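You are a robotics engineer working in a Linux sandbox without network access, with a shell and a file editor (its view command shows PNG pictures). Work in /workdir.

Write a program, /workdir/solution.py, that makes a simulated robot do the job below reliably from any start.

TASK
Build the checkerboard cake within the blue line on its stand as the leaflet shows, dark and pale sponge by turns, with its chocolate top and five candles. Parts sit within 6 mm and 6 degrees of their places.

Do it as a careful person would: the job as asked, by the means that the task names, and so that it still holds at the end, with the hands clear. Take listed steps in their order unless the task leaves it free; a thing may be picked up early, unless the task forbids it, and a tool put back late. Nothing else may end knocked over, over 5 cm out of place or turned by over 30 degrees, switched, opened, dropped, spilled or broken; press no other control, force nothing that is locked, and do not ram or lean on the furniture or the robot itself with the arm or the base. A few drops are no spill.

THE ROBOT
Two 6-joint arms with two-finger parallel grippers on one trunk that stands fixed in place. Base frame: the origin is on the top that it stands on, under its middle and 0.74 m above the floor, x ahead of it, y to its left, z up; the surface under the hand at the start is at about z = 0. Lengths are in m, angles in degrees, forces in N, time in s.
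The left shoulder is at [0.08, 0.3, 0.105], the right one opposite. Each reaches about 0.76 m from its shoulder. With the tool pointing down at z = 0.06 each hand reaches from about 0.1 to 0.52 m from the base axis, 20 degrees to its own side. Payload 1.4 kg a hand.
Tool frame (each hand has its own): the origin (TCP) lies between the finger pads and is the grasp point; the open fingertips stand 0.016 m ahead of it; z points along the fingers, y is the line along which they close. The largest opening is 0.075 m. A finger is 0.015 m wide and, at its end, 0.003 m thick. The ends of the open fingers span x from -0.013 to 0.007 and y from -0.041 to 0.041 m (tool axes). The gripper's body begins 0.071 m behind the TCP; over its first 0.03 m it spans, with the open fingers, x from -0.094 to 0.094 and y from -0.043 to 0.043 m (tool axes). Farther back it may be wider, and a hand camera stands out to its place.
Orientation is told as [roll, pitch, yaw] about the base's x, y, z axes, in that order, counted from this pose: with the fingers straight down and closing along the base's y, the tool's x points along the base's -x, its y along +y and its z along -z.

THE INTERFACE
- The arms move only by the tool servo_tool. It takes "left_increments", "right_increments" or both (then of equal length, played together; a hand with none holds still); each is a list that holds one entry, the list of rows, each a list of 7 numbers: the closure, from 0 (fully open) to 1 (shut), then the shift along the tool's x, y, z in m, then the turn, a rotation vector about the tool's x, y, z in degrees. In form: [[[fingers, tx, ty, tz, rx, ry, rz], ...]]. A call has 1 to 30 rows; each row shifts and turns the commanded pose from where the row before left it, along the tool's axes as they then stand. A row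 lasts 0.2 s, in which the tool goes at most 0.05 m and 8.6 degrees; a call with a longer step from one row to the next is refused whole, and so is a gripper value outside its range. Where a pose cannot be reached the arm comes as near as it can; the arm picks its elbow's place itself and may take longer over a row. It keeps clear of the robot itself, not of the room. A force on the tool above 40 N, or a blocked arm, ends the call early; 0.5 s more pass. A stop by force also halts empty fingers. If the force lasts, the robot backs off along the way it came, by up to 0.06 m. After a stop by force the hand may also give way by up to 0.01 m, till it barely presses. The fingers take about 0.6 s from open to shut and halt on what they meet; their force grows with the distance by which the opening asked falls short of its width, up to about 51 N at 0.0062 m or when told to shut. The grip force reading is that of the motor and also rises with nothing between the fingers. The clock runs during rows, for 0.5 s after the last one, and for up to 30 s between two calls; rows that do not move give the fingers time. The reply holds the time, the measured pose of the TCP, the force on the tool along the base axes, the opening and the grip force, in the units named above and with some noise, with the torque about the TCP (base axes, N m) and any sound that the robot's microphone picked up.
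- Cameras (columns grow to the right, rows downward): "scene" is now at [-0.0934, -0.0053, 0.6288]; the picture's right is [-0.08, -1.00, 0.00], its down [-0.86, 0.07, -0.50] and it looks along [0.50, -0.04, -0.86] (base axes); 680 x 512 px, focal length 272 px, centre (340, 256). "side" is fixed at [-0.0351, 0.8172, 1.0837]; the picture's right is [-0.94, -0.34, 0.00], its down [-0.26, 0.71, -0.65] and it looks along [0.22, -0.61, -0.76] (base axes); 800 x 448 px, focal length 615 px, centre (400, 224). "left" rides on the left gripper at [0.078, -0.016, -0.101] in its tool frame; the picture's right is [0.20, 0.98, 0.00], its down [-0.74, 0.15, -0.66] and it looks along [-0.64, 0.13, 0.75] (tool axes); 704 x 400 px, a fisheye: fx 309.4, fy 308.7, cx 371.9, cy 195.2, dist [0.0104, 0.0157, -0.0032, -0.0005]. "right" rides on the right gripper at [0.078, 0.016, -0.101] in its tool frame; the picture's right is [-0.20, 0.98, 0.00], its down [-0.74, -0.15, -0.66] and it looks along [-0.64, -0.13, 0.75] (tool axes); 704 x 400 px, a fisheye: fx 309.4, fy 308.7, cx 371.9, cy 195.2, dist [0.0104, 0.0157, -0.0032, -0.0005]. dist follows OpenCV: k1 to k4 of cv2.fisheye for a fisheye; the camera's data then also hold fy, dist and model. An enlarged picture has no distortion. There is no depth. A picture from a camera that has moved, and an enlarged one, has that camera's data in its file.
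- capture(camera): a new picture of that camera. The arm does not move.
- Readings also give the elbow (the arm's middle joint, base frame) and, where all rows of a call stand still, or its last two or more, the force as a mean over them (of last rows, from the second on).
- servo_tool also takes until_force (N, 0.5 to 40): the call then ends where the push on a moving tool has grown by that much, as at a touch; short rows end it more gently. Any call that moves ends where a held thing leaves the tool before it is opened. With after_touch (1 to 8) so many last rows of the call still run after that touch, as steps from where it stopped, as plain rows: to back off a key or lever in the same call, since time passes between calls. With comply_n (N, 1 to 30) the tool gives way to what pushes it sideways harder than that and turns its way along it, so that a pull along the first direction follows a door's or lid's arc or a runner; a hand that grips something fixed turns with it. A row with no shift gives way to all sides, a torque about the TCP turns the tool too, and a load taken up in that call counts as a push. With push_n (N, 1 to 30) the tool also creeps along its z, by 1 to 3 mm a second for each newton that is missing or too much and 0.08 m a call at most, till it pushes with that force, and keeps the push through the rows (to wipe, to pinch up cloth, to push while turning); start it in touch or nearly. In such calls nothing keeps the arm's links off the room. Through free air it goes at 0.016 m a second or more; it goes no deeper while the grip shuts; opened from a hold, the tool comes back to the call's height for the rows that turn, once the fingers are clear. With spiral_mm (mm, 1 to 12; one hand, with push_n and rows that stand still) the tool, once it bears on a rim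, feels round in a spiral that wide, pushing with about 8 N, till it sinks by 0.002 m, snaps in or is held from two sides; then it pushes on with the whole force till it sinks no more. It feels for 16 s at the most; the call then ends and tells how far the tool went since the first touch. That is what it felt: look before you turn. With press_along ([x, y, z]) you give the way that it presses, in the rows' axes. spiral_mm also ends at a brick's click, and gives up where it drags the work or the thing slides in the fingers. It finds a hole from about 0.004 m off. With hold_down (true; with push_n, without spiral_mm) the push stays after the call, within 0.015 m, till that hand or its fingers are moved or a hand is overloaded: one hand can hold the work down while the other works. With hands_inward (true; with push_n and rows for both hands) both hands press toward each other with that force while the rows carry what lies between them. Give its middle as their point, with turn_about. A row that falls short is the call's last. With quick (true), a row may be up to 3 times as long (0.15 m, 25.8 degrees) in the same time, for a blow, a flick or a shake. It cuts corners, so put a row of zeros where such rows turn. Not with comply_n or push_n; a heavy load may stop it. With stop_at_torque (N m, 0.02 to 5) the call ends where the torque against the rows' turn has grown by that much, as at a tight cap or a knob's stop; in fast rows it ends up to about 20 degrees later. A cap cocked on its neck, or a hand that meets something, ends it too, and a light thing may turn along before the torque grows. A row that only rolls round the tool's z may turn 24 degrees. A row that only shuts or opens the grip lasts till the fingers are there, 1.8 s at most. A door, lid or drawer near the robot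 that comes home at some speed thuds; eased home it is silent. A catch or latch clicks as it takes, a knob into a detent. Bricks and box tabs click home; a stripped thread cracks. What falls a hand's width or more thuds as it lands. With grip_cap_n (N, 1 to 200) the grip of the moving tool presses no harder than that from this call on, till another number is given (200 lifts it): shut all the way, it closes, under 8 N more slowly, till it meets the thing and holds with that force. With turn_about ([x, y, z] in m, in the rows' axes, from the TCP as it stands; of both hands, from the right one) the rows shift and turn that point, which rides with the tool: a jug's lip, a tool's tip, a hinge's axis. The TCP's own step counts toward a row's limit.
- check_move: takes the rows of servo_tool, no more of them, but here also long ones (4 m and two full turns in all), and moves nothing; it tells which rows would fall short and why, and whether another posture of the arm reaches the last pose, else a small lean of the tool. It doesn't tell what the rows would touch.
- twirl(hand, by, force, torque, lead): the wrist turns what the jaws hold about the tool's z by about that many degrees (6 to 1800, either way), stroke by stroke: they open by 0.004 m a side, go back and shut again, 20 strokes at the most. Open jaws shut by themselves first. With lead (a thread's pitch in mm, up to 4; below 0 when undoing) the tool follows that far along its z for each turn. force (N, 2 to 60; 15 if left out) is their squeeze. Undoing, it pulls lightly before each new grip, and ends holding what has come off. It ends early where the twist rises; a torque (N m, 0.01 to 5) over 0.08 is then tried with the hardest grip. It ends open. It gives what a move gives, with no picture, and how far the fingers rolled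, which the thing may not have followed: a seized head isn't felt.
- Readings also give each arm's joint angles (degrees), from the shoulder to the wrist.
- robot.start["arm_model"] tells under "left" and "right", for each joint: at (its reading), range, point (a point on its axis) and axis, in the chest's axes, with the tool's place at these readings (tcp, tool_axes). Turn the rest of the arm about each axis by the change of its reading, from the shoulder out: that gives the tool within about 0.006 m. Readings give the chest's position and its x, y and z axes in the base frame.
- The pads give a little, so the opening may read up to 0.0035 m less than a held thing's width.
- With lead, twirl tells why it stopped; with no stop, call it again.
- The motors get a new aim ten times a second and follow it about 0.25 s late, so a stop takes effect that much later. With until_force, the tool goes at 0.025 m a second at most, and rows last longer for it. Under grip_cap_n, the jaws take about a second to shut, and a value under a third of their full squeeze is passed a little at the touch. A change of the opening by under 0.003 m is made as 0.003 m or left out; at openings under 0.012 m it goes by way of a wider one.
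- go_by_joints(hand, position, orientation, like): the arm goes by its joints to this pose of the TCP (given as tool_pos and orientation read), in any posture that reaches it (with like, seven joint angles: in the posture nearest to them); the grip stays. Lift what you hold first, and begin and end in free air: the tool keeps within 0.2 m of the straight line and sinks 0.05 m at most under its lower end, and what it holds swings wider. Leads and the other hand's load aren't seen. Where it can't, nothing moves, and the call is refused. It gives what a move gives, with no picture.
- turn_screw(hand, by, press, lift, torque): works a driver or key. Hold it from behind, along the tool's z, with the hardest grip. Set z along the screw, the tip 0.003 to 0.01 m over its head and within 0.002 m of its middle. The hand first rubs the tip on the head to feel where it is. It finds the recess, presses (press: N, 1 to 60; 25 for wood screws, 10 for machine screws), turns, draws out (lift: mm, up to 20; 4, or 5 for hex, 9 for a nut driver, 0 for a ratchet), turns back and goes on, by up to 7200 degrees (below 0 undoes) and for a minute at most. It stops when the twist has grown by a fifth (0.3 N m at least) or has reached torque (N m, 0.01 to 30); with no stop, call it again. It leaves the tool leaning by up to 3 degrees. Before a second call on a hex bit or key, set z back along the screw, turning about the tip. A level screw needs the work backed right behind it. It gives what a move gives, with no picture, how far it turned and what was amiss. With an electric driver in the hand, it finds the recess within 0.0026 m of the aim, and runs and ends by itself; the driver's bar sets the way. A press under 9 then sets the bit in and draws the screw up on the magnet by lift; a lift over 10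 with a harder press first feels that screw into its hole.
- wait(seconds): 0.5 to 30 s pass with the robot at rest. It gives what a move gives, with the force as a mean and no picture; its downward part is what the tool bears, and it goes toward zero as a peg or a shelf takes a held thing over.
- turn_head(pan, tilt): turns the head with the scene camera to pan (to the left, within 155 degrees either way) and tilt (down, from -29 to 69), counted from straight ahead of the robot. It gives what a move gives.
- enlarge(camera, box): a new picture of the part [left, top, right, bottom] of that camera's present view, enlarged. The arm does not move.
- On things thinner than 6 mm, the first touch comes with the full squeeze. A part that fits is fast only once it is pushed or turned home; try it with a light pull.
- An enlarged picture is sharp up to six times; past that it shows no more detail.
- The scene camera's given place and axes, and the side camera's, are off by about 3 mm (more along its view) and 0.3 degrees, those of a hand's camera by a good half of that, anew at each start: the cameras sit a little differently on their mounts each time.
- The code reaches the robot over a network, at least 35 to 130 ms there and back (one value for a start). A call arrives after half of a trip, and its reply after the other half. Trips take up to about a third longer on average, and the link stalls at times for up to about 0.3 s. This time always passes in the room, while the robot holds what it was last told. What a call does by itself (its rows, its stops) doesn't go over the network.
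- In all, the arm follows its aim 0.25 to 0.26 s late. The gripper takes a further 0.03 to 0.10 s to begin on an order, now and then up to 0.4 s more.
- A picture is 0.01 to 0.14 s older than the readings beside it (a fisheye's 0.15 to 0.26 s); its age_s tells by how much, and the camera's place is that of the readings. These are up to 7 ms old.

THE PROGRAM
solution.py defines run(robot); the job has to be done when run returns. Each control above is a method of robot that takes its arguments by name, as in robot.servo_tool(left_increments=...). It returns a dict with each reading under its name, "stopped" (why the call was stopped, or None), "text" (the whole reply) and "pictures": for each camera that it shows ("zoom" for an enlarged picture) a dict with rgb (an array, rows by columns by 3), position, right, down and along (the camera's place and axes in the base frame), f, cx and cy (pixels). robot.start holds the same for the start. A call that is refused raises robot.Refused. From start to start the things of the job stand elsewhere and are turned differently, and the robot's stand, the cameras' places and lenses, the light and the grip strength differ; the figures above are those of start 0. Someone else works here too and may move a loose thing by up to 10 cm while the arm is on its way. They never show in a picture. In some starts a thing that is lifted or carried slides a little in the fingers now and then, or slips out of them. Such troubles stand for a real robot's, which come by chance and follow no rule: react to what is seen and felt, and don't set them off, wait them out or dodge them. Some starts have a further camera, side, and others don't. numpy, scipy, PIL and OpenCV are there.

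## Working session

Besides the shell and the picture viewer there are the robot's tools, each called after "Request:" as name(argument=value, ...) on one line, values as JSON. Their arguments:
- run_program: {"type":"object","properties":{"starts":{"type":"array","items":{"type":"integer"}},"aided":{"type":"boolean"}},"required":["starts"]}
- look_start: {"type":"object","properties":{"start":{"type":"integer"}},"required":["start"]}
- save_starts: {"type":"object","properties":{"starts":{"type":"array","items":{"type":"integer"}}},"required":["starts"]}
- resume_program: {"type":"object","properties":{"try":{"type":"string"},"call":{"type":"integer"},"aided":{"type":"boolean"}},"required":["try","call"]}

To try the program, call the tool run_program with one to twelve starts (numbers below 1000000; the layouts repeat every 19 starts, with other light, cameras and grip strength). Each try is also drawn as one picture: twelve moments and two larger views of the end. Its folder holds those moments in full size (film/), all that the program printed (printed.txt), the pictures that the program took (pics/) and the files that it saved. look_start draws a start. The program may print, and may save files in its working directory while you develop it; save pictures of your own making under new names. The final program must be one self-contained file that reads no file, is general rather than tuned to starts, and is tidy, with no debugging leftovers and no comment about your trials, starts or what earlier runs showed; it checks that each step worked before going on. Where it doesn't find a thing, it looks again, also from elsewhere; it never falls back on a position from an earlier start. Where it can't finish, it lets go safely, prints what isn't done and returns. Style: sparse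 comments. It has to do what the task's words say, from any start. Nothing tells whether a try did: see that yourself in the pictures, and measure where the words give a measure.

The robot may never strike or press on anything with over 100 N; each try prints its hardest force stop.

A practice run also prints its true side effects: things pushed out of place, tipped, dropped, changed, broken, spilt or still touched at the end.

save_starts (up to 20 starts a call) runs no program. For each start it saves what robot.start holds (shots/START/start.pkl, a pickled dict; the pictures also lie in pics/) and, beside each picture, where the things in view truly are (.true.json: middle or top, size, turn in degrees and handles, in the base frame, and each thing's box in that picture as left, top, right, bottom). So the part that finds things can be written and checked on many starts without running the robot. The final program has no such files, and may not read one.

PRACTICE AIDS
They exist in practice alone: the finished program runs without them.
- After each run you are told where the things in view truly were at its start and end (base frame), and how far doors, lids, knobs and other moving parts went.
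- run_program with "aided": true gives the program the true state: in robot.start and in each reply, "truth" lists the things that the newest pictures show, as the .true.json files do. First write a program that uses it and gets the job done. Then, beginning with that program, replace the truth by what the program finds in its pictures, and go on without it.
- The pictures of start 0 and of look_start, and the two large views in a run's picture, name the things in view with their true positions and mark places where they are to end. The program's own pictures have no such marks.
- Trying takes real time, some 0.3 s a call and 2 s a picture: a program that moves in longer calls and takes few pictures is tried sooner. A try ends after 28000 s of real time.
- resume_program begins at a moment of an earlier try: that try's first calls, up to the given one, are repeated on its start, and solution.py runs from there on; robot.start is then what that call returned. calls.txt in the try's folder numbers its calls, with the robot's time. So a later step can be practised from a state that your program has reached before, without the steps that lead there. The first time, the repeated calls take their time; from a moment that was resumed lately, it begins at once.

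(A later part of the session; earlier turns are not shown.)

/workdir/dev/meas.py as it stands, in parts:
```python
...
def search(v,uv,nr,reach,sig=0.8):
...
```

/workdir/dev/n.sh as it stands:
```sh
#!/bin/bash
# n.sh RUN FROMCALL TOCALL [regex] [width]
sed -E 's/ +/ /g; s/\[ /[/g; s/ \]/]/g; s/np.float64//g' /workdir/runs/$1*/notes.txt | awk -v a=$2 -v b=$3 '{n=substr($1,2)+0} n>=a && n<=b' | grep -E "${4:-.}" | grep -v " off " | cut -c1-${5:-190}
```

```bash
cd /workdir; dev/n.sh 050_start144 55 204 "PLAN|error|down|last|TROUBLE|seat" 200; echo; dev/n.sh 050_start121 300 420 "PLAN|error|down|last|TROUBLE|seat" 200
```

```text
c57 p27 error [-1.5 -1.9 0.2] 0.3 | true rel [-1. -1. 8.] t0
c59 p28 error [0.3 1.1 -6.8] 0.92 | true rel [1. 2. 1.] t0
c64 p29 error [0.5 0.8 -1.9] 0.38 | true rel [1. 1. 6.] t1
c66 p30 down [0.4 -0.7 0.6] 0.52 -1.0 | true rel [0. 0. 1.] t1
c71 p31 seat 0.95 122.0 [0.3 -1. -1.6] 1.4 [96.4] | true [417. -70. 67.] t0 miss [2. 0.6 2.4]
c71 p31 [235s cpu 15] PLAN pale small ring right 1.21 lean 12.0 None
c84 p37 [275s cpu 18] PLAN pale small ring right 0.17 lean 16.0 None
c98 p43 last 0.88 81.0 [-0. 0. 0.] rel [0.3 -1. -0.] -0.0 [0.1 0.1 0.] | true [417. -70. 67.] t0 miss [0.1 0.6 1.3]
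c98 p43 error [1.1 -2. 14.1] 1.19 | true rel [1. -1. 47.] t1
c103 p44 last 0.77 78.0 [-0.1 0.1 0.] rel [0.3 -0.9 -0.] -0.0 [0.1 0.1 0.] | true [417. -70. 67.] t0 miss [0.5 1.5 1.]
c103 p44 error [-0.6 -1.8 0.1] 0.48 | true rel [0. -1. 32.] t1
c108 p45 last 0.86 83.92 [-0. 0.1 0.] rel [0.2 -0.8 -0.] -0.0 [0.1 0.1 0.] | true [417. -70. 67.] t0 miss [-0.1 2.1 0.8]
c108 p45 error [1.9 0.3 2.7] 0.26 | true rel [2. 1. 35.] t0
c110 p46 last 0.81 81.35 [-0.1 0.1 0.] rel [0.2 -0.8 -0.] -0.0 [0.1 0.1 0.] | true [417. -70. 67.] t0 miss [0.2 2.1 0.9]
c110 p46 error [-0.7 -0. -1.6] 0.39 | true rel [0. 1. 31.] t0
c112 p47 last 0.69 71.49 [-0.1 0.1 0.] rel [0.1 -0.7 -0.] -0.0 [0.1 0.1 0.] | true [418. -69. 65.] t1 miss [-0.2 1.1 1.8]
c112 p47 down [-0.4 0.7 8.2] 0.42 16.0 | true rel [-1. 0. 25.] t1
c114 p48 last 0.82 83.21 [-0.1 0.1 0.] rel [0. -0.6 0.] -0.0 [0.1 0.1 0.] | true [417. -70. 67.] t0 miss [0.4 2. 0.7]
c114 p48 error [-0.1 0.7 -1.6] 0.24 | true rel [0. 1. 31.] t1
c116 p49 last 0.78 79.1 [-0.1 0.1 0.] rel [-0.1 -0.5 0.] -0.0 [0.1 0.1 0.] | true [417. -70. 67.] t0 miss [0.2 2.4 1.]
c116 p49 error [0.3 0. -1.3] 0.19 | true rel [1. 1. 31.] t0
c118 p50 last 0.74 76.0 [0. 0.1 -0.] rel [-0.1 -0.4 0.] -0.01 [0.1 0.1 0.] | true [418. -70. 67.] t0 miss [0.3 1.9 1.1]
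c118 p50 down [-1.3 0.5 6.8] 0.92 16.0 | true rel [-1. 1. 22.] t1
c120 p51 last 0.82 84.07 [-0.1 0.1 0.] rel [-0.1 -0.4 0.] -0.0 [0.1 0.1 0.] | true [418. -70. 67.] t0 miss [-0.3 1.6 0.7]
c120 p51 error [-0.1 1.3 0.4] 0.15 | true rel [0. 2. 33.] t1
c124 p52 last 0.79 78.63 [-0.1 0.1 0.] rel [-0.2 -0.3 0.] -0.0 [0.1 0.1 0.] | true [418. -70. 67.] t0 miss [-0.8 2.3 1.1]
c124 p52 error [0.1 -0.3 -0.1] 0.27 | true rel [0. 0. 32.] t0
c126 p53 last 0.83 86.0 [0.1 0.1 -0.] rel [-0.1 -0.2 -0.] -0.01 [0.1 0.1 0.] | true [418. -69. 67.] t0 miss [0. 1.1 0.7]
c126 p53 down [-1.3 -0.2 6.7] 1.23 16.0 | true rel [-1. -1. 22.] t1
c128 p54 last 0.78 77.75 [0. 0.1 -0.] rel [-0.1 -0.1 -0.] -0.0 [0.1 0.1 0.] | true [418. -69. 67.] t0 miss [-0.3 1. 1.]
c128 p54 error [0.2 0.6 -1.9] 0.3 | true rel [0. 0. 30.] t0
c133 p55 last 0.78 79.03 [0. 0.1 -0.] rel [-0.1 -0.1 -0.] -0.0 [0.1 0.1 0.] | true [418. -69. 67.] t0 miss [-0.8 1.8 1.1]
c133 p55 error [-0.4 0.6 -2.1] 0.51 | true rel [0. 0. 30.] t0
c135 p56 last 0.68 71.0 [0.2 0.1 -0.] rel [0.2 0.1 0.] 0.0 [0.1 0.1 0.] | true [418. -69. 66.] t1 miss [1.4 0.4 1.]
c135 p56 down [-1.6 -0. 8.] 1.04 16.0 | true rel [-1. -1. 24.] t1
c136 p56 TROUBLE the pale small ring does not go down into its place
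c146 p59 last 0.93 181.0 [0. 0. -0.] rel [0.2 0.1 -0.] -0.01 [0.1 0.1 0.] | true [418. -69. 67.] t0 miss [3. -3.1 -6.5]
c146 p59 seat 0.0 0.0 [-0. -0. 0.] 0.0 [100. 0.] | true [356. 89. 27.] t0 miss [59.2 -160.6 40.]
c156 p63 [503s cpu 29] PLAN pale small ring right 0.45 lean 16.0 None
c171 p69 last 0.9 81.58 [0.1 0.1 -0.] rel [0.3 0.2 -0.] -0.01 [0.1 0.1 0.] | true [418. -69. 67.] t0 miss [0.4 -0.5 0.9]
c171 p69 error [-4.5 -2.9 12.1] 1.15 | true rel [-4. -3. 44.] t0
c175 p70 last 0.73 73.92 [0.1 0.1 -0.] rel [0.4 0.2 -0.] -0.01 [0.1 0.1 0.] | true [418. -69. 67.] t0 miss [0. 0.7 0.6]
c175 p70 error [0.2 -1.2 -0.7] 0.55 | true rel [0. -1. 31.] t1
c177 p71 last 0.75 76.86 [-0.1 0. 0.] rel [0.4 0.3 0.] -0.01 [0.1 0.1 0.] | true [418. -69. 67.] t0 miss [0.2 0.3 0.8]
c177 p71 error [-0.9 0.5 -1.2] 0.19 | true rel [-1. 0. 31.] t1
c179 p72 last 0.65 66.94 [0.4 0.2 -0.] rel [0.7 0.5 -0.] -0.01 [0.1 0.1 0.] | true [418. -69. 65.] t1 miss [1.2 0.6 1.1]
c179 p72 down [-0.5 0.5 9.1] 1.19 16.0 | true rel [0. 0. 25.] t1
c181 p73 last 0.72 73.57 [-0.1 -0. 0.] rel [0.7 0.5 -0.] -0.01 [0.1 0.1 0.] | true [418. -69. 67.] t0 miss [0.9 0.2 0.6]
c181 p73 error [0.4 0.6 -2.1] 0.48 | true rel [0. 0. 30.] t1
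c183 p74 last 0.75 76.0 [-0.1 -0. 0.] rel [0.6 0.4 -0.] -0.0 [0.1 0.1 0.] | true [418. -69. 67.] t0 miss [0.3 0.4 0.6]
c183 p74 error [1.1 -0.7 -0.] 0.22 | true rel [1. -1. 32.] t1
c185 p75 last 0.75 74.9 [-0.1 -0. 0.] rel [0.5 0.4 -0.] -0.01 [0.1 0.1 0.] | true [418. -69. 67.] t0 miss [0.5 0.2 0.6]
c185 p75 error [-1. 0.5 -0.9] 0.51 | true rel [-1. 0. 31.] t1
c187 p76 last 0.7 74.0 [0.2 0.1 -0.] rel [0.7 0.5 -0.] -0.01 [0.1 0.1 0.] | true [419. -69. 65.] t1 miss [-0.3 1.1 1.4]
c187 p76 down [0.6 -0.7 8.3] 1.7 16.0 | true rel [0. -1. 24.] t1
c189 p77 last 0.7 72.53 [-0. -0. 0.] rel [0.7 0.5 -0.] -0.01 [0.1 0.1 0.] | true [418. -69. 67.] t0 miss [0.5 0.9 0.5]
c189 p77 error [-0.7 -1.5 -1.3] 0.75 | true rel [0. -2. 30.] t1
c194 p78 last 0.74 75.67 [-0. -0. 0.] rel [0.7 0.5 -0.] -0.01 [0.1 0.1 0.] | true [418. -69. 67.] t0 miss [0.6 0.1 0.6]
c194 p78 error [0.2 1. -0.8] 0.12 | true rel [1. 1. 31.] t1
c196 p79 last 0.7 68.73 [0.3 0.1 -0.] rel [1. 0.6 -0.] -0.01 [0.2 0.1 0.] | true [419. -69. 67.] t0 miss [0.1 1. 0.7]
c196 p79 down [-1.4 -0.5 2.9] 0.14 16.0 | true rel [-2. -1. 18.] t1
c198 p80 last 0.83 86.46 [0.7 0.1 -0.] rel [1.6 0.7 -0.] -0.01 [0.1 0.1 0.] | true [420. -69. 67.] t0 miss [0.5 1.8 0.7]
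c198 p80 down [-0.4 -1.2 1.5] 0.61 1.0 | true rel [-1. -1. 2.] t1
c202 p81 last 0.91 112.0 [0.1 -0.1 -0.] rel [1.8 0.7 -0.] -0.01 [0.1 0.1 0.] | true [420. -69. 67.] t0 miss [-0.4 -0.8 0.]
c202 p81 seat 0.97 128.48 [0.2 -0.7 0.7] 1.44 [100. 100.] | true [419. -70. 67.] t0 miss [-0. -0.6 0.7]
c202 p81 [655s cpu 33] PLAN dark round right 0.21 lean 16.0 None

c300 p114 error [-0.2 -0.3 1.4] 0.35 | true rel [3. -15. 8.] t2
c302 p115 down [-0.1 0. 2.8] 1.2 -1.0 | true rel [3. -15. 1.] t2
c307 p116 seat 0.84 88.41 [3. -1.6 -2.4] 0.74 [96.1] | true [418. -123. 119.] t0 miss [-0.6 -2.4 -1.6]
c307 p116 TROUBLE the dark large ring has not stayed in its place
c312 p118 seat 0.63 86.72 [0.7 -1.4 -0.4] 0.4 [100.] | true [418. -123. 119.] t0 miss [-3.1 -2.4 -0.4]
c322 p122 [1119s cpu 74] PLAN pale small ring right 0.32 lean 16.0 None
c339 p128 last 0.81 54.06 [0. -0. 0.] rel [0.7 -1.4 52.] 0.0 [0.2 0.1 0.] | true [418. -123. 119.] t0 miss [-1.2 -2.5 -1.8]
c339 p128 error [0.1 -2.1 13.7] 1.48 | true rel [2. 0. 43.] t0
c344 p129 last 0.72 55.68 [0. -0. 0.] rel [0.8 -1.4 52.] 0.0 [0.1 0.1 0.] | true [418. -123. 119.] t0 miss [-0.1 -2.3 -1.3]
c344 p129 error [-0.3 -0.8 -1.6] 0.53 | true rel [1. 1. 28.] t1
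c346 p130 last 0.7 57.08 [0.1 0. -0.] rel [0.8 -1.4 52.] -0.0 [0.1 0.1 0.] | true [418. -121. 117.] t0 miss [0.7 -2.3 -0.8]
c346 p130 down [-0.2 -1.4 8.4] 1.92 16.0 | true rel [2. 0. 22.] t3
c348 p131 last 0.77 59.22 [0.1 0. -0.] rel [0.9 -1.4 52.] -0.0 [0.1 0.1 0.] | true [418. -121. 119.] t0 miss [0.6 -2.8 -1.4]
c348 p131 error [-1.8 -2. -4.] 1.57 | true rel [0. 0. 26.] t2
c352 p132 last 0.71 52.92 [-0. 0. -0.] rel [0.9 -1.4 52.] -0.0 [0.2 0.1 0.] | true [418. -121. 119.] t0 miss [-0.2 -2.7 -1.5]
c352 p132 error [1.1 0.4 1.4] 0.56 | true rel [3. 2. 31.] t1
c356 p133 last 0.73 55.91 [0. 0. -0.] rel [0.9 -1.4 52.] -0.0 [0.2 0.1 0.] | true [418. -121. 119.] t0 miss [0.2 -3.1 -1.3]
c356 p133 error [-0. 0.6 0.9] 0.37 | true rel [2. 2. 31.] t1
c358 p134 last 0.68 54.0 [0. -0. -0.] rel [0.9 -1.4 52.] -0.0 [0.1 0.1 0.] | true [419. -120. 118.] t0 miss [0.1 -2.4 -1.6]
c358 p134 down [0.4 -1. 8.8] 1.49 16.0 | true rel [2. 0. 22.] t3
c360 p135 last 0.75 59.13 [0.1 -0. -0.] rel [1. -1.4 52.] -0.0 [0.1 0.1 0.] | true [419. -120. 119.] t0 miss [-0.4 -2.4 -1.2]
c360 p135 error [-1.9 -2. -4.8] 0.72 | true rel [0. -1. 25.] t1
c362 p136 last 0.73 55.38 [0. -0. -0.] rel [1. -1.4 52.] -0.0 [0.2 0.1 0.] | true [419. -120. 119.] t0 miss [-0.3 -3.4 -1.5]
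c362 p136 error [-0. 1. 1.2] 0.23 | true rel [1. 2. 31.] t1
c364 p137 last 0.69 55.0 [0.1 0. -0.] rel [1.1 -1.4 52.] -0.0 [0.2 0.1 0.] | true [419. -120. 117.] t0 miss [0.5 -2.1 -1.3]
c364 p137 down [0.3 -1. 8.9] 0.67 16.0 | true rel [2. 1. 22.] t2
c366 p138 last 0.73 56.98 [0.1 -0. -0.] rel [1.1 -1.4 52.] -0.0 [0.1 0.1 0.] | true [419. -120. 119.] t0 miss [-0. -2.1 -1.3]
c366 p138 error [-0.3 -1.1 -5.4] 0.18 | true rel [2. 1. 25.] t1
c368 p139 last 0.74 56.3 [0. -0. 0.] rel [1.2 -1.4 52.] -0.0 [0.1 0.1 0.] | true [419. -120. 119.] t0 miss [0.1 -2.8 -1.1]
c368 p139 error [-0.4 1.2 0.7] 0.16 | true rel [2. 3. 30.] t1
c371 p140 last 0.71 55.2 [0. -0. 0.] rel [1.2 -1.4 52.] -0.0 [0.2 0.1 0.] | true [419. -120. 119.] t0 miss [0. -2.7 -1.4]
c371 p140 error [0.4 0.6 -0.1] 0.3 | true rel [2. 2. 30.] t1
c373 p141 last 0.68 54.49 [0.1 -0. -0.] rel [1.2 -1.4 52.] -0.0 [0.2 0.1 0.] | true [420. -119. 118.] t0 miss [-0.2 -2.4 -1.6]
c373 p141 down [-0. -0.9 8.9] 1.14 16.0 | true rel [1. 1. 22.] t2
c374 p141 TROUBLE the pale small ring does not go down into its place
c384 p144 last 0.39 60.41 [0.3 1.7 -0.] rel [1.5 0.3 52.] -0.0 [0.1 0.2 0.] | true [420. -119. 119.] t0 miss [-4.4 -4.4 0.5]
c384 p144 seat 0.0 0.0 [0. 0. 0.1] 0.11 [96.9 23.1] | true [418. -121. 67.] t0 miss [-3. -4. 52.1]
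c390 p147 [1397s cpu 87] PLAN pale small ring right 0.57 lean 16.0 None
c404 p153 last 0.72 40.05 [-0. -0. -0.] rel [1.2 -1.5 52.] -0.0 [0.2 0.1 0.] | true [420. -119. 119.] t0 miss [-1.4 -5.6 -2.]
c404 p153 error [-2.9 -1.8 23.1] 0.49 | true rel [-2. -3. 53.] t1
c409 p154 last 0.82 55.67 [-0. 0. 0.] rel [1.2 -1.5 52.] -0.0 [0.1 0.1 0.] | true [420. -119. 119.] t0 miss [-0.7 -5.1 -0.9]
c409 p154 error [-1.1 -0.4 -1.3] 0.44 | true rel [0. -1. 29.] t1
c411 p155 last 0.71 49.26 [-0. -0. -0.] rel [1.2 -1.5 52.] 0.0 [0.2 0.1 0.] | true [420. -119. 119.] t0 miss [-0.4 -5.9 -1.]
c411 p155 error [0.1 1.1 0.9] 0.32 | true rel [1. 0. 31.] t1
c413 p156 last 0.93 67.0 [0.1 -0. -0.] rel [1.2 -1.5 52.] 0.0 [0.1 0.1 0.] | true [420. -120. 119.] t0 miss [0.2 -5. -0.5]
c413 p156 down [-1.8 0.4 -1.6] 0.85 16.0 | true rel [-1. -1. 12.] t1
c415 p157 last 0.48 52.54 [0.7 0.2 -0.] rel [2. -1.2 52.] 0.0 [0.2 0.1 0.] | true [420. -121. 119.] t0 miss [0.2 -5.2 1.7]
c415 p157 down [0.7 1. -0.6] 1.62 1.0 | true rel [0. 0. 0.] t1
c419 p158 last 0.65 80.13 [0.1 0. -0.] rel [2.1 -1.2 52.] -0.01 [0.1 0.1 0.] | true [420. -121. 119.] t0 miss [-1.1 -4.2 -1.4]
c419 p158 seat 0.88 83.51 [0. -0.5 1.4] 1.0 [100. 100.] | true [421. -121. 119.] t0 miss [-2.5 -4.2 0.]
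c419 p158 [1493s cpu 90] PLAN dark round right 0.43 lean 20.0 None
```

```bash
cd /workdir; diff bak/src_0030/e_baker.py src/e_baker.py; diff bak/src_0030/c_arm.py src/c_arm.py; ls runs | cut -c1-3 | uniq -c | tail -14; ls runs/04[0-5]*/notes.txt | wc -l
```

```text
27c27,35
<         self.tries, self.failed = 0, []
---
>         # For the next part: the tool's poses that have failed, and how far from the aim it has ended each time.
>         self.failed, self.misses = [], []
> 
>     @contextmanager
>     def trying(self, tool):
>         """Remembers this pose of the tool if the step fails, so that the next plan prefers another."""
>         self.failed.append(tool)
>         yield
>         self.failed.pop()
48,49c56,57
<                     cost += 3 * sum(norm(tool.p - other.p) < 0.03 and norm(turn_vector(tool.R.T @ other.R)) < 0.45
<                                     for other in self.failed if not arm.held)
---
>                     cost += 2 * sum(norm(tool.p - other.p) < 0.03 and norm(turn_vector(tool.R.T @ other.R)) < 0.45
>                                     for other in self.failed)
169d176
<         self.failed.append(thing.pose * grip)
178d184
<         self.failed.pop()
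208a215,217
>         if thing.kind in ('large', 'top'):
>             # Jaws that are barely open keep it in line while it springs back.
>             arm.fingers(arm.hold.width + 0.0015)
271c280,284
<     def seat(self, view):
---
>     def drift(self):
>         """How far the next part is expected to spring aside when it is let go: what its last two tries agree on."""
>         return np.median(([0 * UP] * 2 + self.misses)[-2:] + [0 * UP], 0)
> 
>     def seat(self, view, fresh=False):
281a295,296
>         if fresh:
>             self.misses.append(((fit.pose.p - goal.p) * [1, 1, 0] + self.drift()) * (fit.quality > 0.5 and not nested))
283c298
<         limit = 0.004 if nested else min((0.0018 if kind == 'large' else 0.0024) + 0.0004 * self.tries, 0.0042)
---
>         limit = 0.004 if nested else min((0.0018 if kind == 'large' else 0.0024) + 0.0004 * len(self.misses), 0.0042)
286c301
<             self.tries, self.failed = 0, []
---
>             self.failed, self.misses = [], []
299c314
<         return self.goal()
---
>         return self.goal().shifted(-self.drift())
380d394
<         self.tries += 1
385c399
<         if not self.seat(view):
---
>         if not self.seat(view, True):
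394,401c408,417
<         self.travel(arm, arm.reach((goal * way[1]).shifted((hover + 0.018) * UP)))
<         for attempt in range(4):
<             if self.lower(arm, *self.line_up(arm, hover), attempt):
<                 self.failed.append(arm.pose)
<                 return self.confirm(arm, self.release(arm))
<             lift = hover + 0.004 - self.goal().local(arm.load.pose.p)[2]
<             arm.move(arm.tool(arm.aim).shifted(max(lift, 0.005) * UP))
<         raise Trouble(f'the {arm.held} does not go down into its place')
---
>         with self.trying(goal * way[1]):
>             self.travel(arm, arm.reach((goal * way[1]).shifted((hover + 0.018) * UP)))
>             for attempt in range(4):
>                 if self.lower(arm, *self.line_up(arm, hover), attempt):
>                     break
>                 lift = hover + 0.004 - self.goal().local(arm.load.pose.p)[2]
>                 arm.move(arm.tool(arm.aim).shifted(max(lift, 0.005) * UP))
>             else:
>                 raise Trouble(f'the {arm.held} does not go down into its place')
>         self.confirm(arm, self.release(arm))
440c456
<         if self.stray and self.jammed(self.stray) and self.tries < 4:
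---
>         if self.stray and self.jammed(self.stray) and len(self.misses) < 4:
450c466,467
<             self.pick(plan.arm, plan.thing, plan.hold, plan.grip)
---
>             with self.trying(plan.thing.pose * plan.grip):
>                 self.pick(plan.arm, plan.thing, plan.hold, plan.grip)
474c491
<                 flat = angle(fit.pose.axis, UP) < 4 and abs(fit.pose.p[2] - feet[-1]) < 0.015
---
>                 flat = angle(fit.pose.axis, UP) < 4 and (kind not in NESTED or abs(fit.pose.p[2] - feet[-1]) < 0.015)
      1 037
     12 038
      2 039
      2 040
      4 041
      6 042
     12 043
     12 044
     12 045
     12 046
      1 047
      1 048
      1 049
     12 050
34
```

```bash
cd /workdir; cat src/c_arm.py; sed -n 1,75p src/b_vision.py
```

```text
# ---------------------------------------------------------------- arms

SHOULDER, LINKS, ELBOW = (0.02, 0.105), np.array([0.264, 0.2523, 0.074]), 13.75
WRIST = np.array([-0.044, 0, -0.1663])
LIMITS = np.array([[-125, -70, 30, -80, -70, -112], [125, 110, 168, 83, 70, 112]])
SHAKE = np.outer([0.4, -0.35, 0.3, -0.25, 0.2, -0.15, 0.1, 0], [1, 1, -1.3, 1.5, 1.5, 1.5])
OPEN = 0.0755
# Cuts through a finger: place along the tool's z, extent along x, thickness.
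FINGER = [(0.016, -0.004, 0.007, 0.003), (0., -0.013, 0.007, 0.006), (-0.03, -0.03, 0.004, 0.018),
          (-0.05, -0.055, 0., 0.028), (-0.07, -0.085, -0.002, 0.028)]
PAD = np.array([0.001, 0, 0.011])
TIP = np.array([0.006, 0.0015, 0.016])
# How far off the readings may be: the joints (degrees) and the arm's foot (m).
DOUBT = np.array([1, 1, 1.5, 3, 3, 3, 0.004, 0.004, 0.004])


def skeleton(q):
    """Shoulder, elbow, forearm's end and wrist, from the arm's foot."""
    slopes = np.radians(np.cumsum(q[1:4]) - [0, ELBOW, 0])
    r = np.cumsum(np.r_[SHOULDER[0], LINKS * np.sin(slopes)])
    z = np.cumsum(np.r_[SHOULDER[1], LINKS * np.cos(slopes)])
    return np.c_[r * np.cos(np.radians(q[0])), r * np.sin(np.radians(q[0])), z]


def forward(q):
    R = turn(UP * np.radians(q[0])) @ Rotation.from_euler('YXZ', [sum(q[1:4]) - 180, *q[4:]], True).as_matrix() @ DOWN
    return Pose(skeleton(q)[-1] - R @ WRIST, R)


def inverse(pose):
    wrist = pose.at(WRIST)
    swing = heading(wrist)
    pitch, yaw, roll = Rotation.from_matrix(turn(-UP * np.radians(swing)) @ pose.R @ DOWN).as_euler('YXZ', True)
    a, b, c = LINKS
    r = norm(wrist[:2]) + c * np.sin(np.radians(pitch)) - SHOULDER[0]
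    z = wrist[2] + c * np.cos(np.radians(pitch)) - SHOULDER[1]
    bend = np.arccos(np.clip((r * r + z * z - a * a - b * b) / (2 * a * b), -1, 1))
    shoulder = np.degrees(np.arctan2(r, z) - np.arctan2(b * np.sin(bend), a + b * np.cos(bend)))
    elbow = np.degrees(bend) + ELBOW
    return np.array([swing, shoulder, elbow, 180 + pitch - shoulder - elbow, yaw, roll])


def box(xs, ys, zs):
    return np.array([[x, y, z] for z in zs for x in xs for y in ys], float)


def hand_blocks(width):
    """Convex blocks that make up the fingers and the gripper's body, in the tool's axes."""
    blocks = []
    for side in (1, -1):
        cuts = [box((x0, x1), side * (width / 2 + np.array([0, t])), [z]) for z, x0, x1, t in FINGER]
        blocks += [np.vstack(pair) for pair in zip(cuts, cuts[1:])]
    half = max(0.045, width / 2 + 0.03)
    return blocks + [box((-0.094, 0.006), (-half, half), (-0.1, -0.066))]


class Arm:
    """One arm, with a model of how its true pose differs from its readings."""

    def __init__(self, robot, side):
        self.robot, self.side = robot, side
        self.foot = np.r_[np.add(robot.start['arm_model'][side]['point'][0], robot.start['chest position'])[:2], 0]
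        self.error, self.sightings = np.zeros(len(DOUBT)), []
        self.closure, self.hold, self.held, self.squash, self.bias = 0., None, None, None, np.zeros(3)
        self.read(robot.start)
        self.aim, self.sent, self.slack = self.q, self.q, np.zeros(6)
        self.read(robot.wait(seconds=1.))
        view = View(robot.capture(camera=side)['pictures'][side])
        self.mount = self.lens = self.pose.inverse() * view.pose
        self.gain = white_balance(view, self.pose.p[1])

    def read(self, reply):
        R = Rotation.from_euler('xyz', reply[f'{self.side}_orientation'], True).as_matrix() @ DOWN
        self.q = inverse(Pose(reply[f'{self.side}_tool_pos'] - self.foot, R))
        self.width = reply[f'{self.side}_width']

    def tool(self, q, error=None):
        error = self.error if error is None else error
        return forward(q + error[:6]).shifted(self.foot + error[6:])

    @property
    def pose(self):
        return self.tool(self.q)

    @property
    def load(self):
        return self.held.put(self.pose * self.held.pose)

    def solve(self, pose, spare=0.):
        """The joint readings that put the tool there, or None."""
        q = inverse(pose.shifted(-self.foot - self.error[6:])) - self.error[:6]
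        return q if (q > LIMITS[0] + spare).all() and (q < LIMITS[1] - spare).all() else None

    def reach(self, pose):
        q = self.solve(pose, -2)
        if q is None:
            raise Trouble(f'the {self.side} hand cannot reach its goal')
        return q

    def stalk(self):
        """Points on the camera and its stalk, in the tool's axes."""
        camera = self.mount.at(box((-0.015, 0.015), (-0.015, 0.015), (-0.028, 0.002)))
        return np.vstack([np.linspace([0, 0, -0.09], self.mount.p, 5), camera])

    def points(self, width):
        """Points on the fingers, the body and the camera, in the tool's axes."""
        *fingers, body = hand_blocks(width)
        body = box(*map(np.linspace, body[0], body[-1], (5, 7, 2)))
        return np.vstack([np.linspace(b[:4], b[4:], 3).reshape(-1, 3) for b in fingers] + [body, self.stalk()])

    def leeway(self, q):
        """How much nearer to its own shoulder and upper arm the robot would let the hand come."""
        hand = np.vstack([box((-0.085, -0.01), (-0.035, 0, 0.035), (-0.05, -0.1, -0.15)), self.mount.at(-0.01 * UP)])
        shoulder, elbow = skeleton(q)[:2]
        arm = np.vstack([np.linspace(0 * UP, shoulder, 10), np.linspace(shoulder, elbow, 20)])
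        return norm(forward(q).at(hand)[:, None] - arm).min() - 0.06

    def blocks(self):
        joints = np.vstack([0 * UP, skeleton(self.q + self.error[:6])]) + self.foot
        cube = box(*[(-0.02, 0.02)] * 3)
        links = [np.vstack([a + cube, b + cube]) for a, b in zip(joints, [*joints[1:], self.pose.at(WRIST * [1, 0, 0.6])])]
        return links + [self.pose.at(b) for b in (*hand_blocks(self.width), self.stalk())]

    def view(self, picture, pose, margin):
        view = View(picture, self.gain, pose)
        view.cover([self.pose.at(block) for block in hand_blocks(self.width)], margin)
        return view

    def look(self, *close):
        """A picture from the hand and, if any things are named, an enlarged one of these."""
        picture = self.robot.capture(camera=self.side)['pictures'][self.side]
        views = [self.view(picture, self.pose * self.lens, 0.002)]
        if close:
            uv = views[0].project(np.vstack([thing.hull() for thing in close]))
            size = np.array(views[0].free.shape[::-1])
            box = [*np.clip(uv.min(0) - 20, 0, size - 60), *np.clip(uv.max(0) + 20, 60, size)]
            zoom = self.robot.enlarge(camera=self.side, box=[int(v) for v in box])['pictures']['zoom']
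            views.append(self.view(zoom, views[0].pose * camera_pose(picture).inverse() * camera_pose(zoom), 0.0005))
        return views

    def find_tips(self, views):
        """Corrects the camera's place on the hand by where the open fingertips stand in these pictures."""
        view, light = views[-1], np.max([view.image[..., 1] for view in views], 0)
        tips = (TIP + [0, self.width / 2, 0]) * [[1, 1, 1], [1, -1, 1]]
        across = []
        for uv in view.project(self.pose.at(tips)):
            window = uv + np.stack(np.meshgrid(*[np.arange(-15, 15, 0.25)] * 2), -1)
            patch = sample(light, window)
            dark = patch ** 2 < np.percentile(patch, 4) * np.percentile(patch[:24], 10)
            row = len(dark) - np.argmin(dark.sum(1)[::-1] >= 12)
            if row == len(dark):
                return
            ray = view.rays(window[row][dark[row]].mean(0)) @ self.pose.R
            across.append(np.eye(3) - np.outer(ray, ray))
        place = np.linalg.solve(sum(across), sum(m @ tip for m, tip in zip(across, tips)))
        note('  tips', (place - self.mount.p) * 1e3, [round(norm(m @ (tip - place)) * 1e3, 2) for m, tip in zip(across, tips)])  #dev
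        if norm(place - self.mount.p) < 0.009 and norm(across[0] @ (tips[0] - place)) < 0.0008:
            self.lens = Pose(place, self.mount.R)

    def learn(self):
        """Refines the model with the sightings of level things whose places are known."""

        def misses(x):
            rows = []
            for q, seen, true, tilt in self.sightings:
                pose = self.tool(q, x * DOUBT) * self.lens * seen
                rows += [(pose.p - true) / [0.002, 0.002, 0.0015], pose.axis[:2] / tilt]
            rows = np.concatenate(rows)
            return np.r_[rows / (1 + rows ** 2 / 9) ** 0.3, x]

        if self.sightings:
            self.error = least_squares(misses, self.error / DOUBT, max_nfev=12).x * DOUBT

    def play(self, path, **options):
        """Runs through these joint angles, one a row, and comes to rest."""
        self.aim = path[-1]
        first, *rest = np.array([*path, self.aim, self.aim]) - self.slack
        path = np.array([*self.steps([first], 0.04, self.sent), *rest])
        for part in np.split(path, range(30, len(path), 30)):
            poses = [forward(q) for q in (self.sent, *part)]
            steps = [a.inverse() * b for a, b in zip(poses, poses[1:])]
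            rows = [[self.closure, *s.p.tolist(), *np.degrees(turn_vector(s.R)).tolist()] for s in steps]
            reply = self.robot.servo_tool(**{f'{self.side}_increments': [rows]}, **options)
            self.read(reply)
            self.sent = part[-1]
            if reply['stopped'] or 'out of reach' in reply['text']:
                self.aim, self.sent, self.slack = self.q, self.q, np.zeros(6)
                raise Trouble(f'the {self.side} arm was stopped: {reply["stopped"] or "out of reach"}')

    def steps(self, goals, pace, start=None):
        """Rows from the present aim through these joint angles, at most `pace` metres each."""
        path = [self.aim if start is None else start]
        for goal in goals:
            poses = [forward(q) for q in np.linspace(path[-1], goal, 7)]
            rate = max(max(norm(b.p - a.p) / pace, norm(turn_vector(a.R.T @ b.R)) / min(4 * pace, 0.13))
                       for a, b in zip(poses, poses[1:]))
            path += list(np.linspace(path[-1], goal, int(6 * rate) + 2)[1:])
        return path[1:]

    def line(self, goal, pace=0.012):
        start = self.tool(self.aim)
        count = int(norm(goal.p - start.p) / 0.02) + 1
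        return self.steps([self.reach(start.towards(goal, share)) for share in np.linspace(0, 1, count + 1)[1:]], pace)

    def move(self, goal, pace=0.012):
        self.play(self.line(goal, pace))

    def settle(self, goal, within=0.001):
        """Moves in a line and ends with a fading shake, which frees the joints from their friction."""
        slack = self.slack
        for attempt in range(4):
            path = self.line(goal)
            self.play([*path, *(path[-1] + SHAKE)])
            if attempt and norm(self.pose.p - goal.p) > 0.015:
                self.slack = slack
                raise Trouble(f'the {self.side} hand is held up')
            miss = norm((self.pose.p - goal.p) * [1, 1, 0.4])
            note('    off', (self.pose.p - goal.p) * 1e3, self.q - self.aim, self.slack)  #dev
            self.slack = np.clip(self.slack + (0.4 if miss < 0.0015 else 0.6) * (self.q - self.aim), -4.5, 4.5)
            if miss < within:
                break

    def ease(self, step, sway=0., pace=0.002, shake=0.5):
        """Shifts the tool slowly, with a tremble against friction and a circling that lets a part find its hole."""
        start, count = self.tool(self.aim), int(norm(step) / pace) + 1
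        path = []
        for k in range(1, count + 7):
            size = min(k / 2, 1, (count + 6 - k) / 6)
            shift = min(k / count, 1) * step + size * sway * spokes(5)[k % 5]
            path.append(self.reach(start.shifted(shift)) + size * shake * SHAKE[0] * (-1) ** k)
        self.play(path)
        note('    eased', (self.pose.p - start.p - step) * 1e3, self.q - self.aim)  #dev

    def raised(self, q, level):
        """The same pose at this height, leaning out as far as the reach demands."""
        pose = self.tool(q)
        out = unit((pose.p - self.foot) * [1, 1, 0])
        for lean in np.radians(np.arange(0, 60, 2.)):
            p = np.r_[pose.p[:2], max(level, pose.p[2])] - 0.1 * lean * out * (norm(pose.p - self.foot) > 0.4)
            lifted = self.solve(Pose(p, turn(lean * np.cross(out, UP)) @ pose.R), -2)
            if lifted is not None:
                return lifted
        return q

    def fingers(self, width, force=None):
        """Opens or shuts the fingers and waits till they stand still."""
        self.closure = float(np.clip(1 - width / OPEN, 0, 1))
        for _ in range(4):
            before = self.width
            rows = {f'{self.side}_increments': [[[self.closure, 0, 0, 0, 0, 0, 0]] * 4]}
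            self.read(self.robot.servo_tool(**rows, **({'grip_cap_n': force} if force else {})))
            if min(abs(self.width - before), abs(self.width - width)) < 0.0012:
                break
# ---------------------------------------------------------------- vision

COARSE = (0.008, 0.005, 0.003, 0.0015, 0.001)
FINE = (0.003, 0.002, 0.001, 0.0007, 0.0005)
LEVEL = np.array([0.002, 0.002, 1e-5])


class View:
    """One picture with its camera's pose and colour cues."""

    def __init__(self, picture, gain=np.ones(3), pose=None):
        self.rgb, self.gain = np.asarray(picture['rgb']), gain
        self.pose = pose or camera_pose(picture)
        self.eye = self.pose.p
        self.f = np.array([picture['f'], picture.get('fy', picture['f'])])
        self.centre = np.array([picture['cx'], picture['cy']]) - 0.5
        self.dist = picture['dist'] if picture.get('model') == 'fisheye' else None
        self.image = cv2.GaussianBlur(self.rgb.astype(np.float32), (0, 0), 0.7)
        self.free = np.zeros(self.rgb.shape[:2], np.uint8)
        self.free[3:-3, 3:-3] = 1
        if self.dist is not None:
            rows, cols = np.indices(self.free.shape)
            self.free[np.hypot(cols - self.centre[0], rows - self.centre[1]) > 1.11 * self.f[0]] = 0
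        self.cues = None
        self.number = Log.me.pic if Log.me else 0  #dev

    def project(self, points):
        q = self.pose.local(points)
        if self.dist is None:
            return q[..., :2] / np.maximum(q[..., 2:], 1e-3) * self.f + self.centre
        r = np.maximum(norm(q[..., :2]), 1e-9)
        a = np.arctan2(r, q[..., 2])
        return q[..., :2] * (a * np.polyval([*self.dist[::-1], 1], a * a) / r)[..., None] * self.f + self.centre

    def rays(self, uv):
        m = (np.asarray(uv, float) - self.centre) / self.f
        r = np.maximum(norm(m), 1e-9)
        a = np.arctan(r) if self.dist is None else r
        for _ in range(0 if self.dist is None else 8):
            a = r / np.polyval([*self.dist[::-1], 1], a * a)
        return np.concatenate([m * (np.sin(a) / r)[..., None], np.cos(a)[..., None]], -1) @ self.pose.R.T

    def cover(self, blocks, margin=0.002):
        """Marks what lies behind these convex blocks as unseen."""
        for block in blocks:
            if self.pose.local(block)[:, 2].min() > 0.01:
                hull = cv2.convexHull(np.int32(np.clip(self.project(block), -9000, 9000)))
                cv2.fillConvexPoly(self.free, hull, 0)
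                width = 2 * margin * self.f[0] / norm(block.mean(0) - self.eye)
                cv2.polylines(self.free, [hull], True, 0, int(np.clip(width, 1, 60)))

    def seen(self, uv):
        return sample(self.free, uv, cv2.INTER_NEAREST) > 0

    def cue(self, name):
        if self.cues is None:
            image = cv2.GaussianBlur(self.image, (0, 0), 0.7) * np.float32(self.gain)
            L, A, B = cv2.split(cv2.cvtColor(np.clip(image / 255, 0, 1), cv2.COLOR_RGB2Lab))
            r, g, b = cv2.split(np.log(image + 6))
            self.cues = {'dark': ramp(r - g - 0.55 * (g - b), 0.09, 0.18) * ramp(L, 50, 42) * ramp(g - b, -0.02, 0.08),
                         'pale': ramp(2 * g - r - b, 0.18, 0.32) * ramp(L, 6, 16),
                         'pink': ramp(A - 1.2 * B, 6, 12) * ramp(A, 12, 17),
                         'blue': ramp(b - r, -0.05, 0.2),
                         'knob': r + b - 2 * g,
                         'stripe': b - r,
                         'line': np.float32(2.5) * (b - r),
                         'glaze': np.float32(-1.2) * g,
                         'shade': np.float32(-1.6) * g}
        return self.cues[name]


def camera_pose(picture):
    u, _, vt = np.linalg.svd(np.array([picture['right'], picture['down'], picture['along']], float).T)
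    return Pose(picture['position'], u @ vt)
```

```bash
cd /workdir; cat > dev/t95.py <<'E'
import re,sys,glob
import numpy as np
for f in sorted(glob.glob('/workdir/runs/0[345]*/notes.txt')):
    if f.split('/')[-2][:3] < '038': continue
    kind=None; out=[]; cur=None; w=None
    for l in open(f):
        l=re.sub(r' +',' ',l).replace('[ ','[').replace(' ]',']')
        if 'PLAN' in l:
            kind='small' if 'small ring' in l else None
            if kind: cur=[]; out.append(cur)
        if kind and ' gripped' in l:
            m=re.search(r'gripped ([\d.]+) ([-\d.]+)',l); cur.append('g%s/%s'%m.groups())
        if kind and ' held ' in l:
            m=re.search(r'\] ([\d.]+) None',l)
            if m: w=m.group(1)
        if kind and ' down ' in l:
            m=re.search(r'down \[([^\]]*)\] ([\d.]+) ([\d.]+)',l)
            v=[float(x) for x in m.group(1).split()]
            if m.group(3)=='16.0': cur.append('%s%.0f(w%s)'%('X' if v[2]>6 else '',v[2],w))
    print(f.split('/')[-2], ' | '.join(' '.join(c) for c in out if c))
E
python3 dev/t95.py | cut -c1-220
```

```text
038_start19 g30.4/0.0 -1(w32.4) | g30.6/0.1 3(w32.2) | g31.2/0.0 0(w31.6)
038_start20 g29.4/0.1 0(w30.9) | g28.1/0.1 | g28.1/0.2 0(w30.4) | g30.4/0.0 -2(w30.7)
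038_start21 g27.4/0.0 1(w28.9) | g31.0/0.0 -0(w31.7) | g28.3/0.1 1(w30.2)
038_start24 g31.5/0.0 0(w32.2) | g27.8/0.1 0(w29.2) | g27.6/0.0 -3(w28.8)
038_start29 g27.7/0.0 -2(w30.2) | g30.8/0.1 | g31.0/0.1 2(w31.7) | g30.2/0.1 2(w31.5)
038_start31 g28.4/0.0 0(w29.7) | g27.4/0.0 -1(w29.4) | g31.0/0.0 -3(w31.4)
038_start32 g30.2/0.0 -4(w32.0) | g29.5/0.1 | g31.0/0.2 0(w31.3) | g30.6/0.1 6(w31.3)
038_start33 g27.3/0.1 1(w29.0) | g28.1/0.1 -1(w30.0) | g31.0/0.0 -0(w31.2)
038_start34 g29.4/0.0 1(w32.2) | g31.1/0.0 -0(w32.5) | g28.0/0.0 -0(w29.4)
038_start35 g28.3/0.1 1(w29.3) | g30.0/0.2 -0(w32.2) | g28.6/0.1 -1(w30.5)
038_start36 g31.0/0.0 2(w32.2) | g27.6/0.0 -0(w30.4) | g27.6/0.2 -1(w29.8)
038_start39 g29.8/0.1 1(w31.0)
041_start50 g28.1/0.0 -1(w29.6) | g20.9/4.5 | g30.0/0.0 -3(w31.2) | g31.9/0.1 0(w31.9)
041_start51 g31.0/0.0 -2(w32.0) | g22.8/2.6 | g30.7/0.0 -1(w31.4) | g31.0/0.1 -1(w31.4)
041_start57 g29.2/0.0 2(w31.7) | g27.3/0.0 -2(w29.6) | g30.7/0.0 -3(w32.3)
041_start58 g30.9/0.0 0(w31.5) | g22.8/4.5 | g29.4/0.1 -2(w31.2) | g30.6/0.1 -1(w30.9)
042_start0 
042_start2 
042_start3 
042_start5 
042_start8 
042_start9 
043_start59 g27.3/0.1 1(w28.7) | g30.4/0.0 0(w31.3) | g27.8/0.0 1(w31.3)
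043_start60 g30.7/0.0 1(w31.7) | g31.7/0.2 -1(w32.0) | g30.4/0.1 -0(w30.9)
043_start61 g29.1/0.1 -0(w31.2) | g22.1/3.0 | g30.6/0.0 0(w30.7) | g30.2/0.1 -3(w30.7)
043_start62 g31.7/0.0 1(w31.7) | g29.2/0.1 -1(w30.2) | g27.7/0.1 -4(w28.8)
043_start63 g28.1/0.1 0(w29.4) | g27.1/0.0 0(w28.7) | g30.7/0.0 -0(w32.3)
043_start64 g30.6/0.1 2(w32.6) | g27.6/0.1 -2(w30.6) | g31.0/0.1 -2(w32.0)
043_start65 g27.7/0.0 1(w29.1) | g27.4/0.0 0(w28.8) | g27.7/0.0 -2(w29.4)
043_start66 g31.4/0.1 1(w32.0) | g28.3/0.0 -0(w30.4) | g31.6/0.0 -2(w32.1)
043_start67 g28.6/0.1 1(w30.7) | g21.8/2.1 | g27.8/0.0 -1(w29.8) | g31.4/0.1 -1(w32.2)
043_start68 g30.6/0.1 X7(w32.5) X7(w32.6) X8(w32.8) 1(w32.8) | g29.2/0.0 -3(w30.4) | g29.4/0.0 -2(w31.4)
043_start71 g28.5/0.0 1(w30.8) | g28.1/0.1 0(w31.4) | g30.2/0.0 -1(w31.4)
043_start72 g28.6/0.0 -0(w32.0) | g28.2/0.1 0(w30.2) | g28.0/0.0 -2(w29.8)
045_start103 g28.1/0.0 2(w29.4) | g28.7/0.1 -1(w29.9) | g27.5/0.0 -0(w29.4)
045_start112 g31.4/0.1 -1(w32.5) | g28.0/0.0 0(w30.2) | g30.8/0.0 1(w31.9)
045_start113 g30.5/0.1 -3(w32.4) | g30.5/0.2 -2(w31.9) | g30.5/0.1 -3(w30.8)
045_start114 g30.6/0.0 -2(w31.3) | g27.5/0.0 1(w30.6) | g30.3/0.1 -3(w31.6)
045_start115 g29.6/0.0 0(w30.9) | g22.1/5.8 | g30.9/0.0 -1(w32.0) | g31.6/0.0 -1(w32.0)
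045_start116 g27.5/0.0 0(w29.8) | g31.0/0.0 2(w31.7) | g27.8/0.0 -3(w30.1)
045_start117 g31.2/0.0 0(w31.5) | g31.2/0.1 -0(w31.9) | g31.5/0.0 -2(w31.9)
045_start118 g27.3/0.1 -0(w29.0) | g22.0/4.0 | g29.3/0.1 -1(w30.7) | g31.6/0.0 -1(w31.9)
045_start119 g31.9/0.0 2(w32.4) | g28.3/0.2 0(w29.8) | g29.0/0.1 1(w30.7)
045_start120 g27.6/0.0 0(w28.6) | g27.7/0.0 0(w29.5) | g31.7/0.0 -3(w32.6)
045_start121 g29.9/0.1 -2(w31.5) | g27.0/0.0 -0(w29.8)
045_start122 g27.3/0.1 -1(w28.3) | g28.7/0.0 1(w30.0) | g28.6/0.0 -0(w30.4)Traceback (most recent call last):
  File "/workdir/dev/t95.py", line 18, in <module>
    v=[float(x) for x in m.group(1).split()]
                         ^^^^^^^
AttributeError: 'NoneType' object has no attribute 'group'
```

```bash
cd /workdir; sed -i 's/if kind and . down . in l:/if kind and " down [" in l:/' dev/t95.py; python3 dev/t95.py | cut -c1-420 | grep -E "^0(47|48|49|50)"; cat runs/050_start144/printed.txt | head; ls runs/050_start144/pics | sed -n 40,60p
```

```text
050_start121 g30.6/0.0 -2(w32.8) | g26.7/0.2 -0(w29.0) | g30.7/0.1 X8(w31.1) X9(w31.3) X9(w31.5) X9(w31.5) | g30.9/0.0 -2(w31.5)
050_start136 g30.9/0.2 1(w31.5) | g31.2/0.1 0(w31.5) | g30.3/0.2 2(w30.6)
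050_start137 g27.0/0.0 3(w28.6) | g21.3/4.4 | g28.3/0.1 -1(w30.2) | g30.7/0.1 2(w30.9)
050_start140 g30.4/0.1 -0(w31.5) | g27.3/0.1 -1(w31.2) | g30.2/0.0 -2(w32.2)
050_start141 g27.4/0.0 -0(w29.3) | g27.6/0.0 X10(w29.1) X9(w30.1) X10(w31.0) X10(w32.1) | g28.8/0.0 X11(w31.6) X9(w31.9) X9(w32.1) X9(w32.4) | g30.1/0.1 6(w32.3) X8(w32.4) X6(w32.5) X8(w32.5) | g31.5/0.2 6(w31.9) X7(w31.9) X6(w32.1) 6(w32.3) | g27.4/0.2 6(w29.3) 2(w34.5) | g28.3/0.0 1(w29.8)
050_start142 g29.9/0.0 -2(w32.3) | g28.4/0.0 -3(w30.6) | g31.5/0.1 -2(w32.6)
050_start143 g30.7/0.1 0(w31.3) | g22.9/2.8 | g27.5/0.1 -2(w29.6) | g31.9/0.1 0(w32.5)
050_start144 g30.2/0.0 X8(w32.0) X7(w32.0) X7(w32.0) X8(w32.4) | g30.6/0.1 X9(w31.0) X8(w31.0) 3(w31.0) | g28.1/0.1 -2(w29.9) | g27.7/0.1 -3(w29.5)
050_start145 g29.0/0.1 -1(w30.4) | g21.6/3.7 | g30.8/0.1 -2(w31.9) | g31.7/0.0 -3(w32.6)
050_start146 g30.4/0.1 3(w30.7) | g22.9/2.3 | g27.3/0.1 -1(w29.4) | g29.4/0.1 -2(w29.9)
050_start147 g28.2/0.0 2(w29.4) | g28.5/0.1 -1(w29.4) | g31.0/0.1 -2(w32.0)
050_start154 g28.1/0.1 1(w29.2) | g30.8/0.0 1(w30.8) | g27.1/0.1 -0(w29.2)
1 the pale small ring does not go down into its place
2 the dark round has slid in the fingers
3 the pale large ring has not stayed in its place
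8 the dark round is not where it was
finished [1.9, 1.1, 1.2, 0.8, 1.8, 1.8, 0.3, 1.3, 1.2, 1.0]
045_left.png
047_left.json
047_left.png
051_left.json
051_left.png
056_left.json
056_left.png
059_left.json
059_left.png
066_left.json
066_left.png
068_zoom.json
068_zoom.png
072_left.json
072_left.png
074_left.json
074_left.png
081_left.json
081_left.png
083_left.json
083_left.png
```

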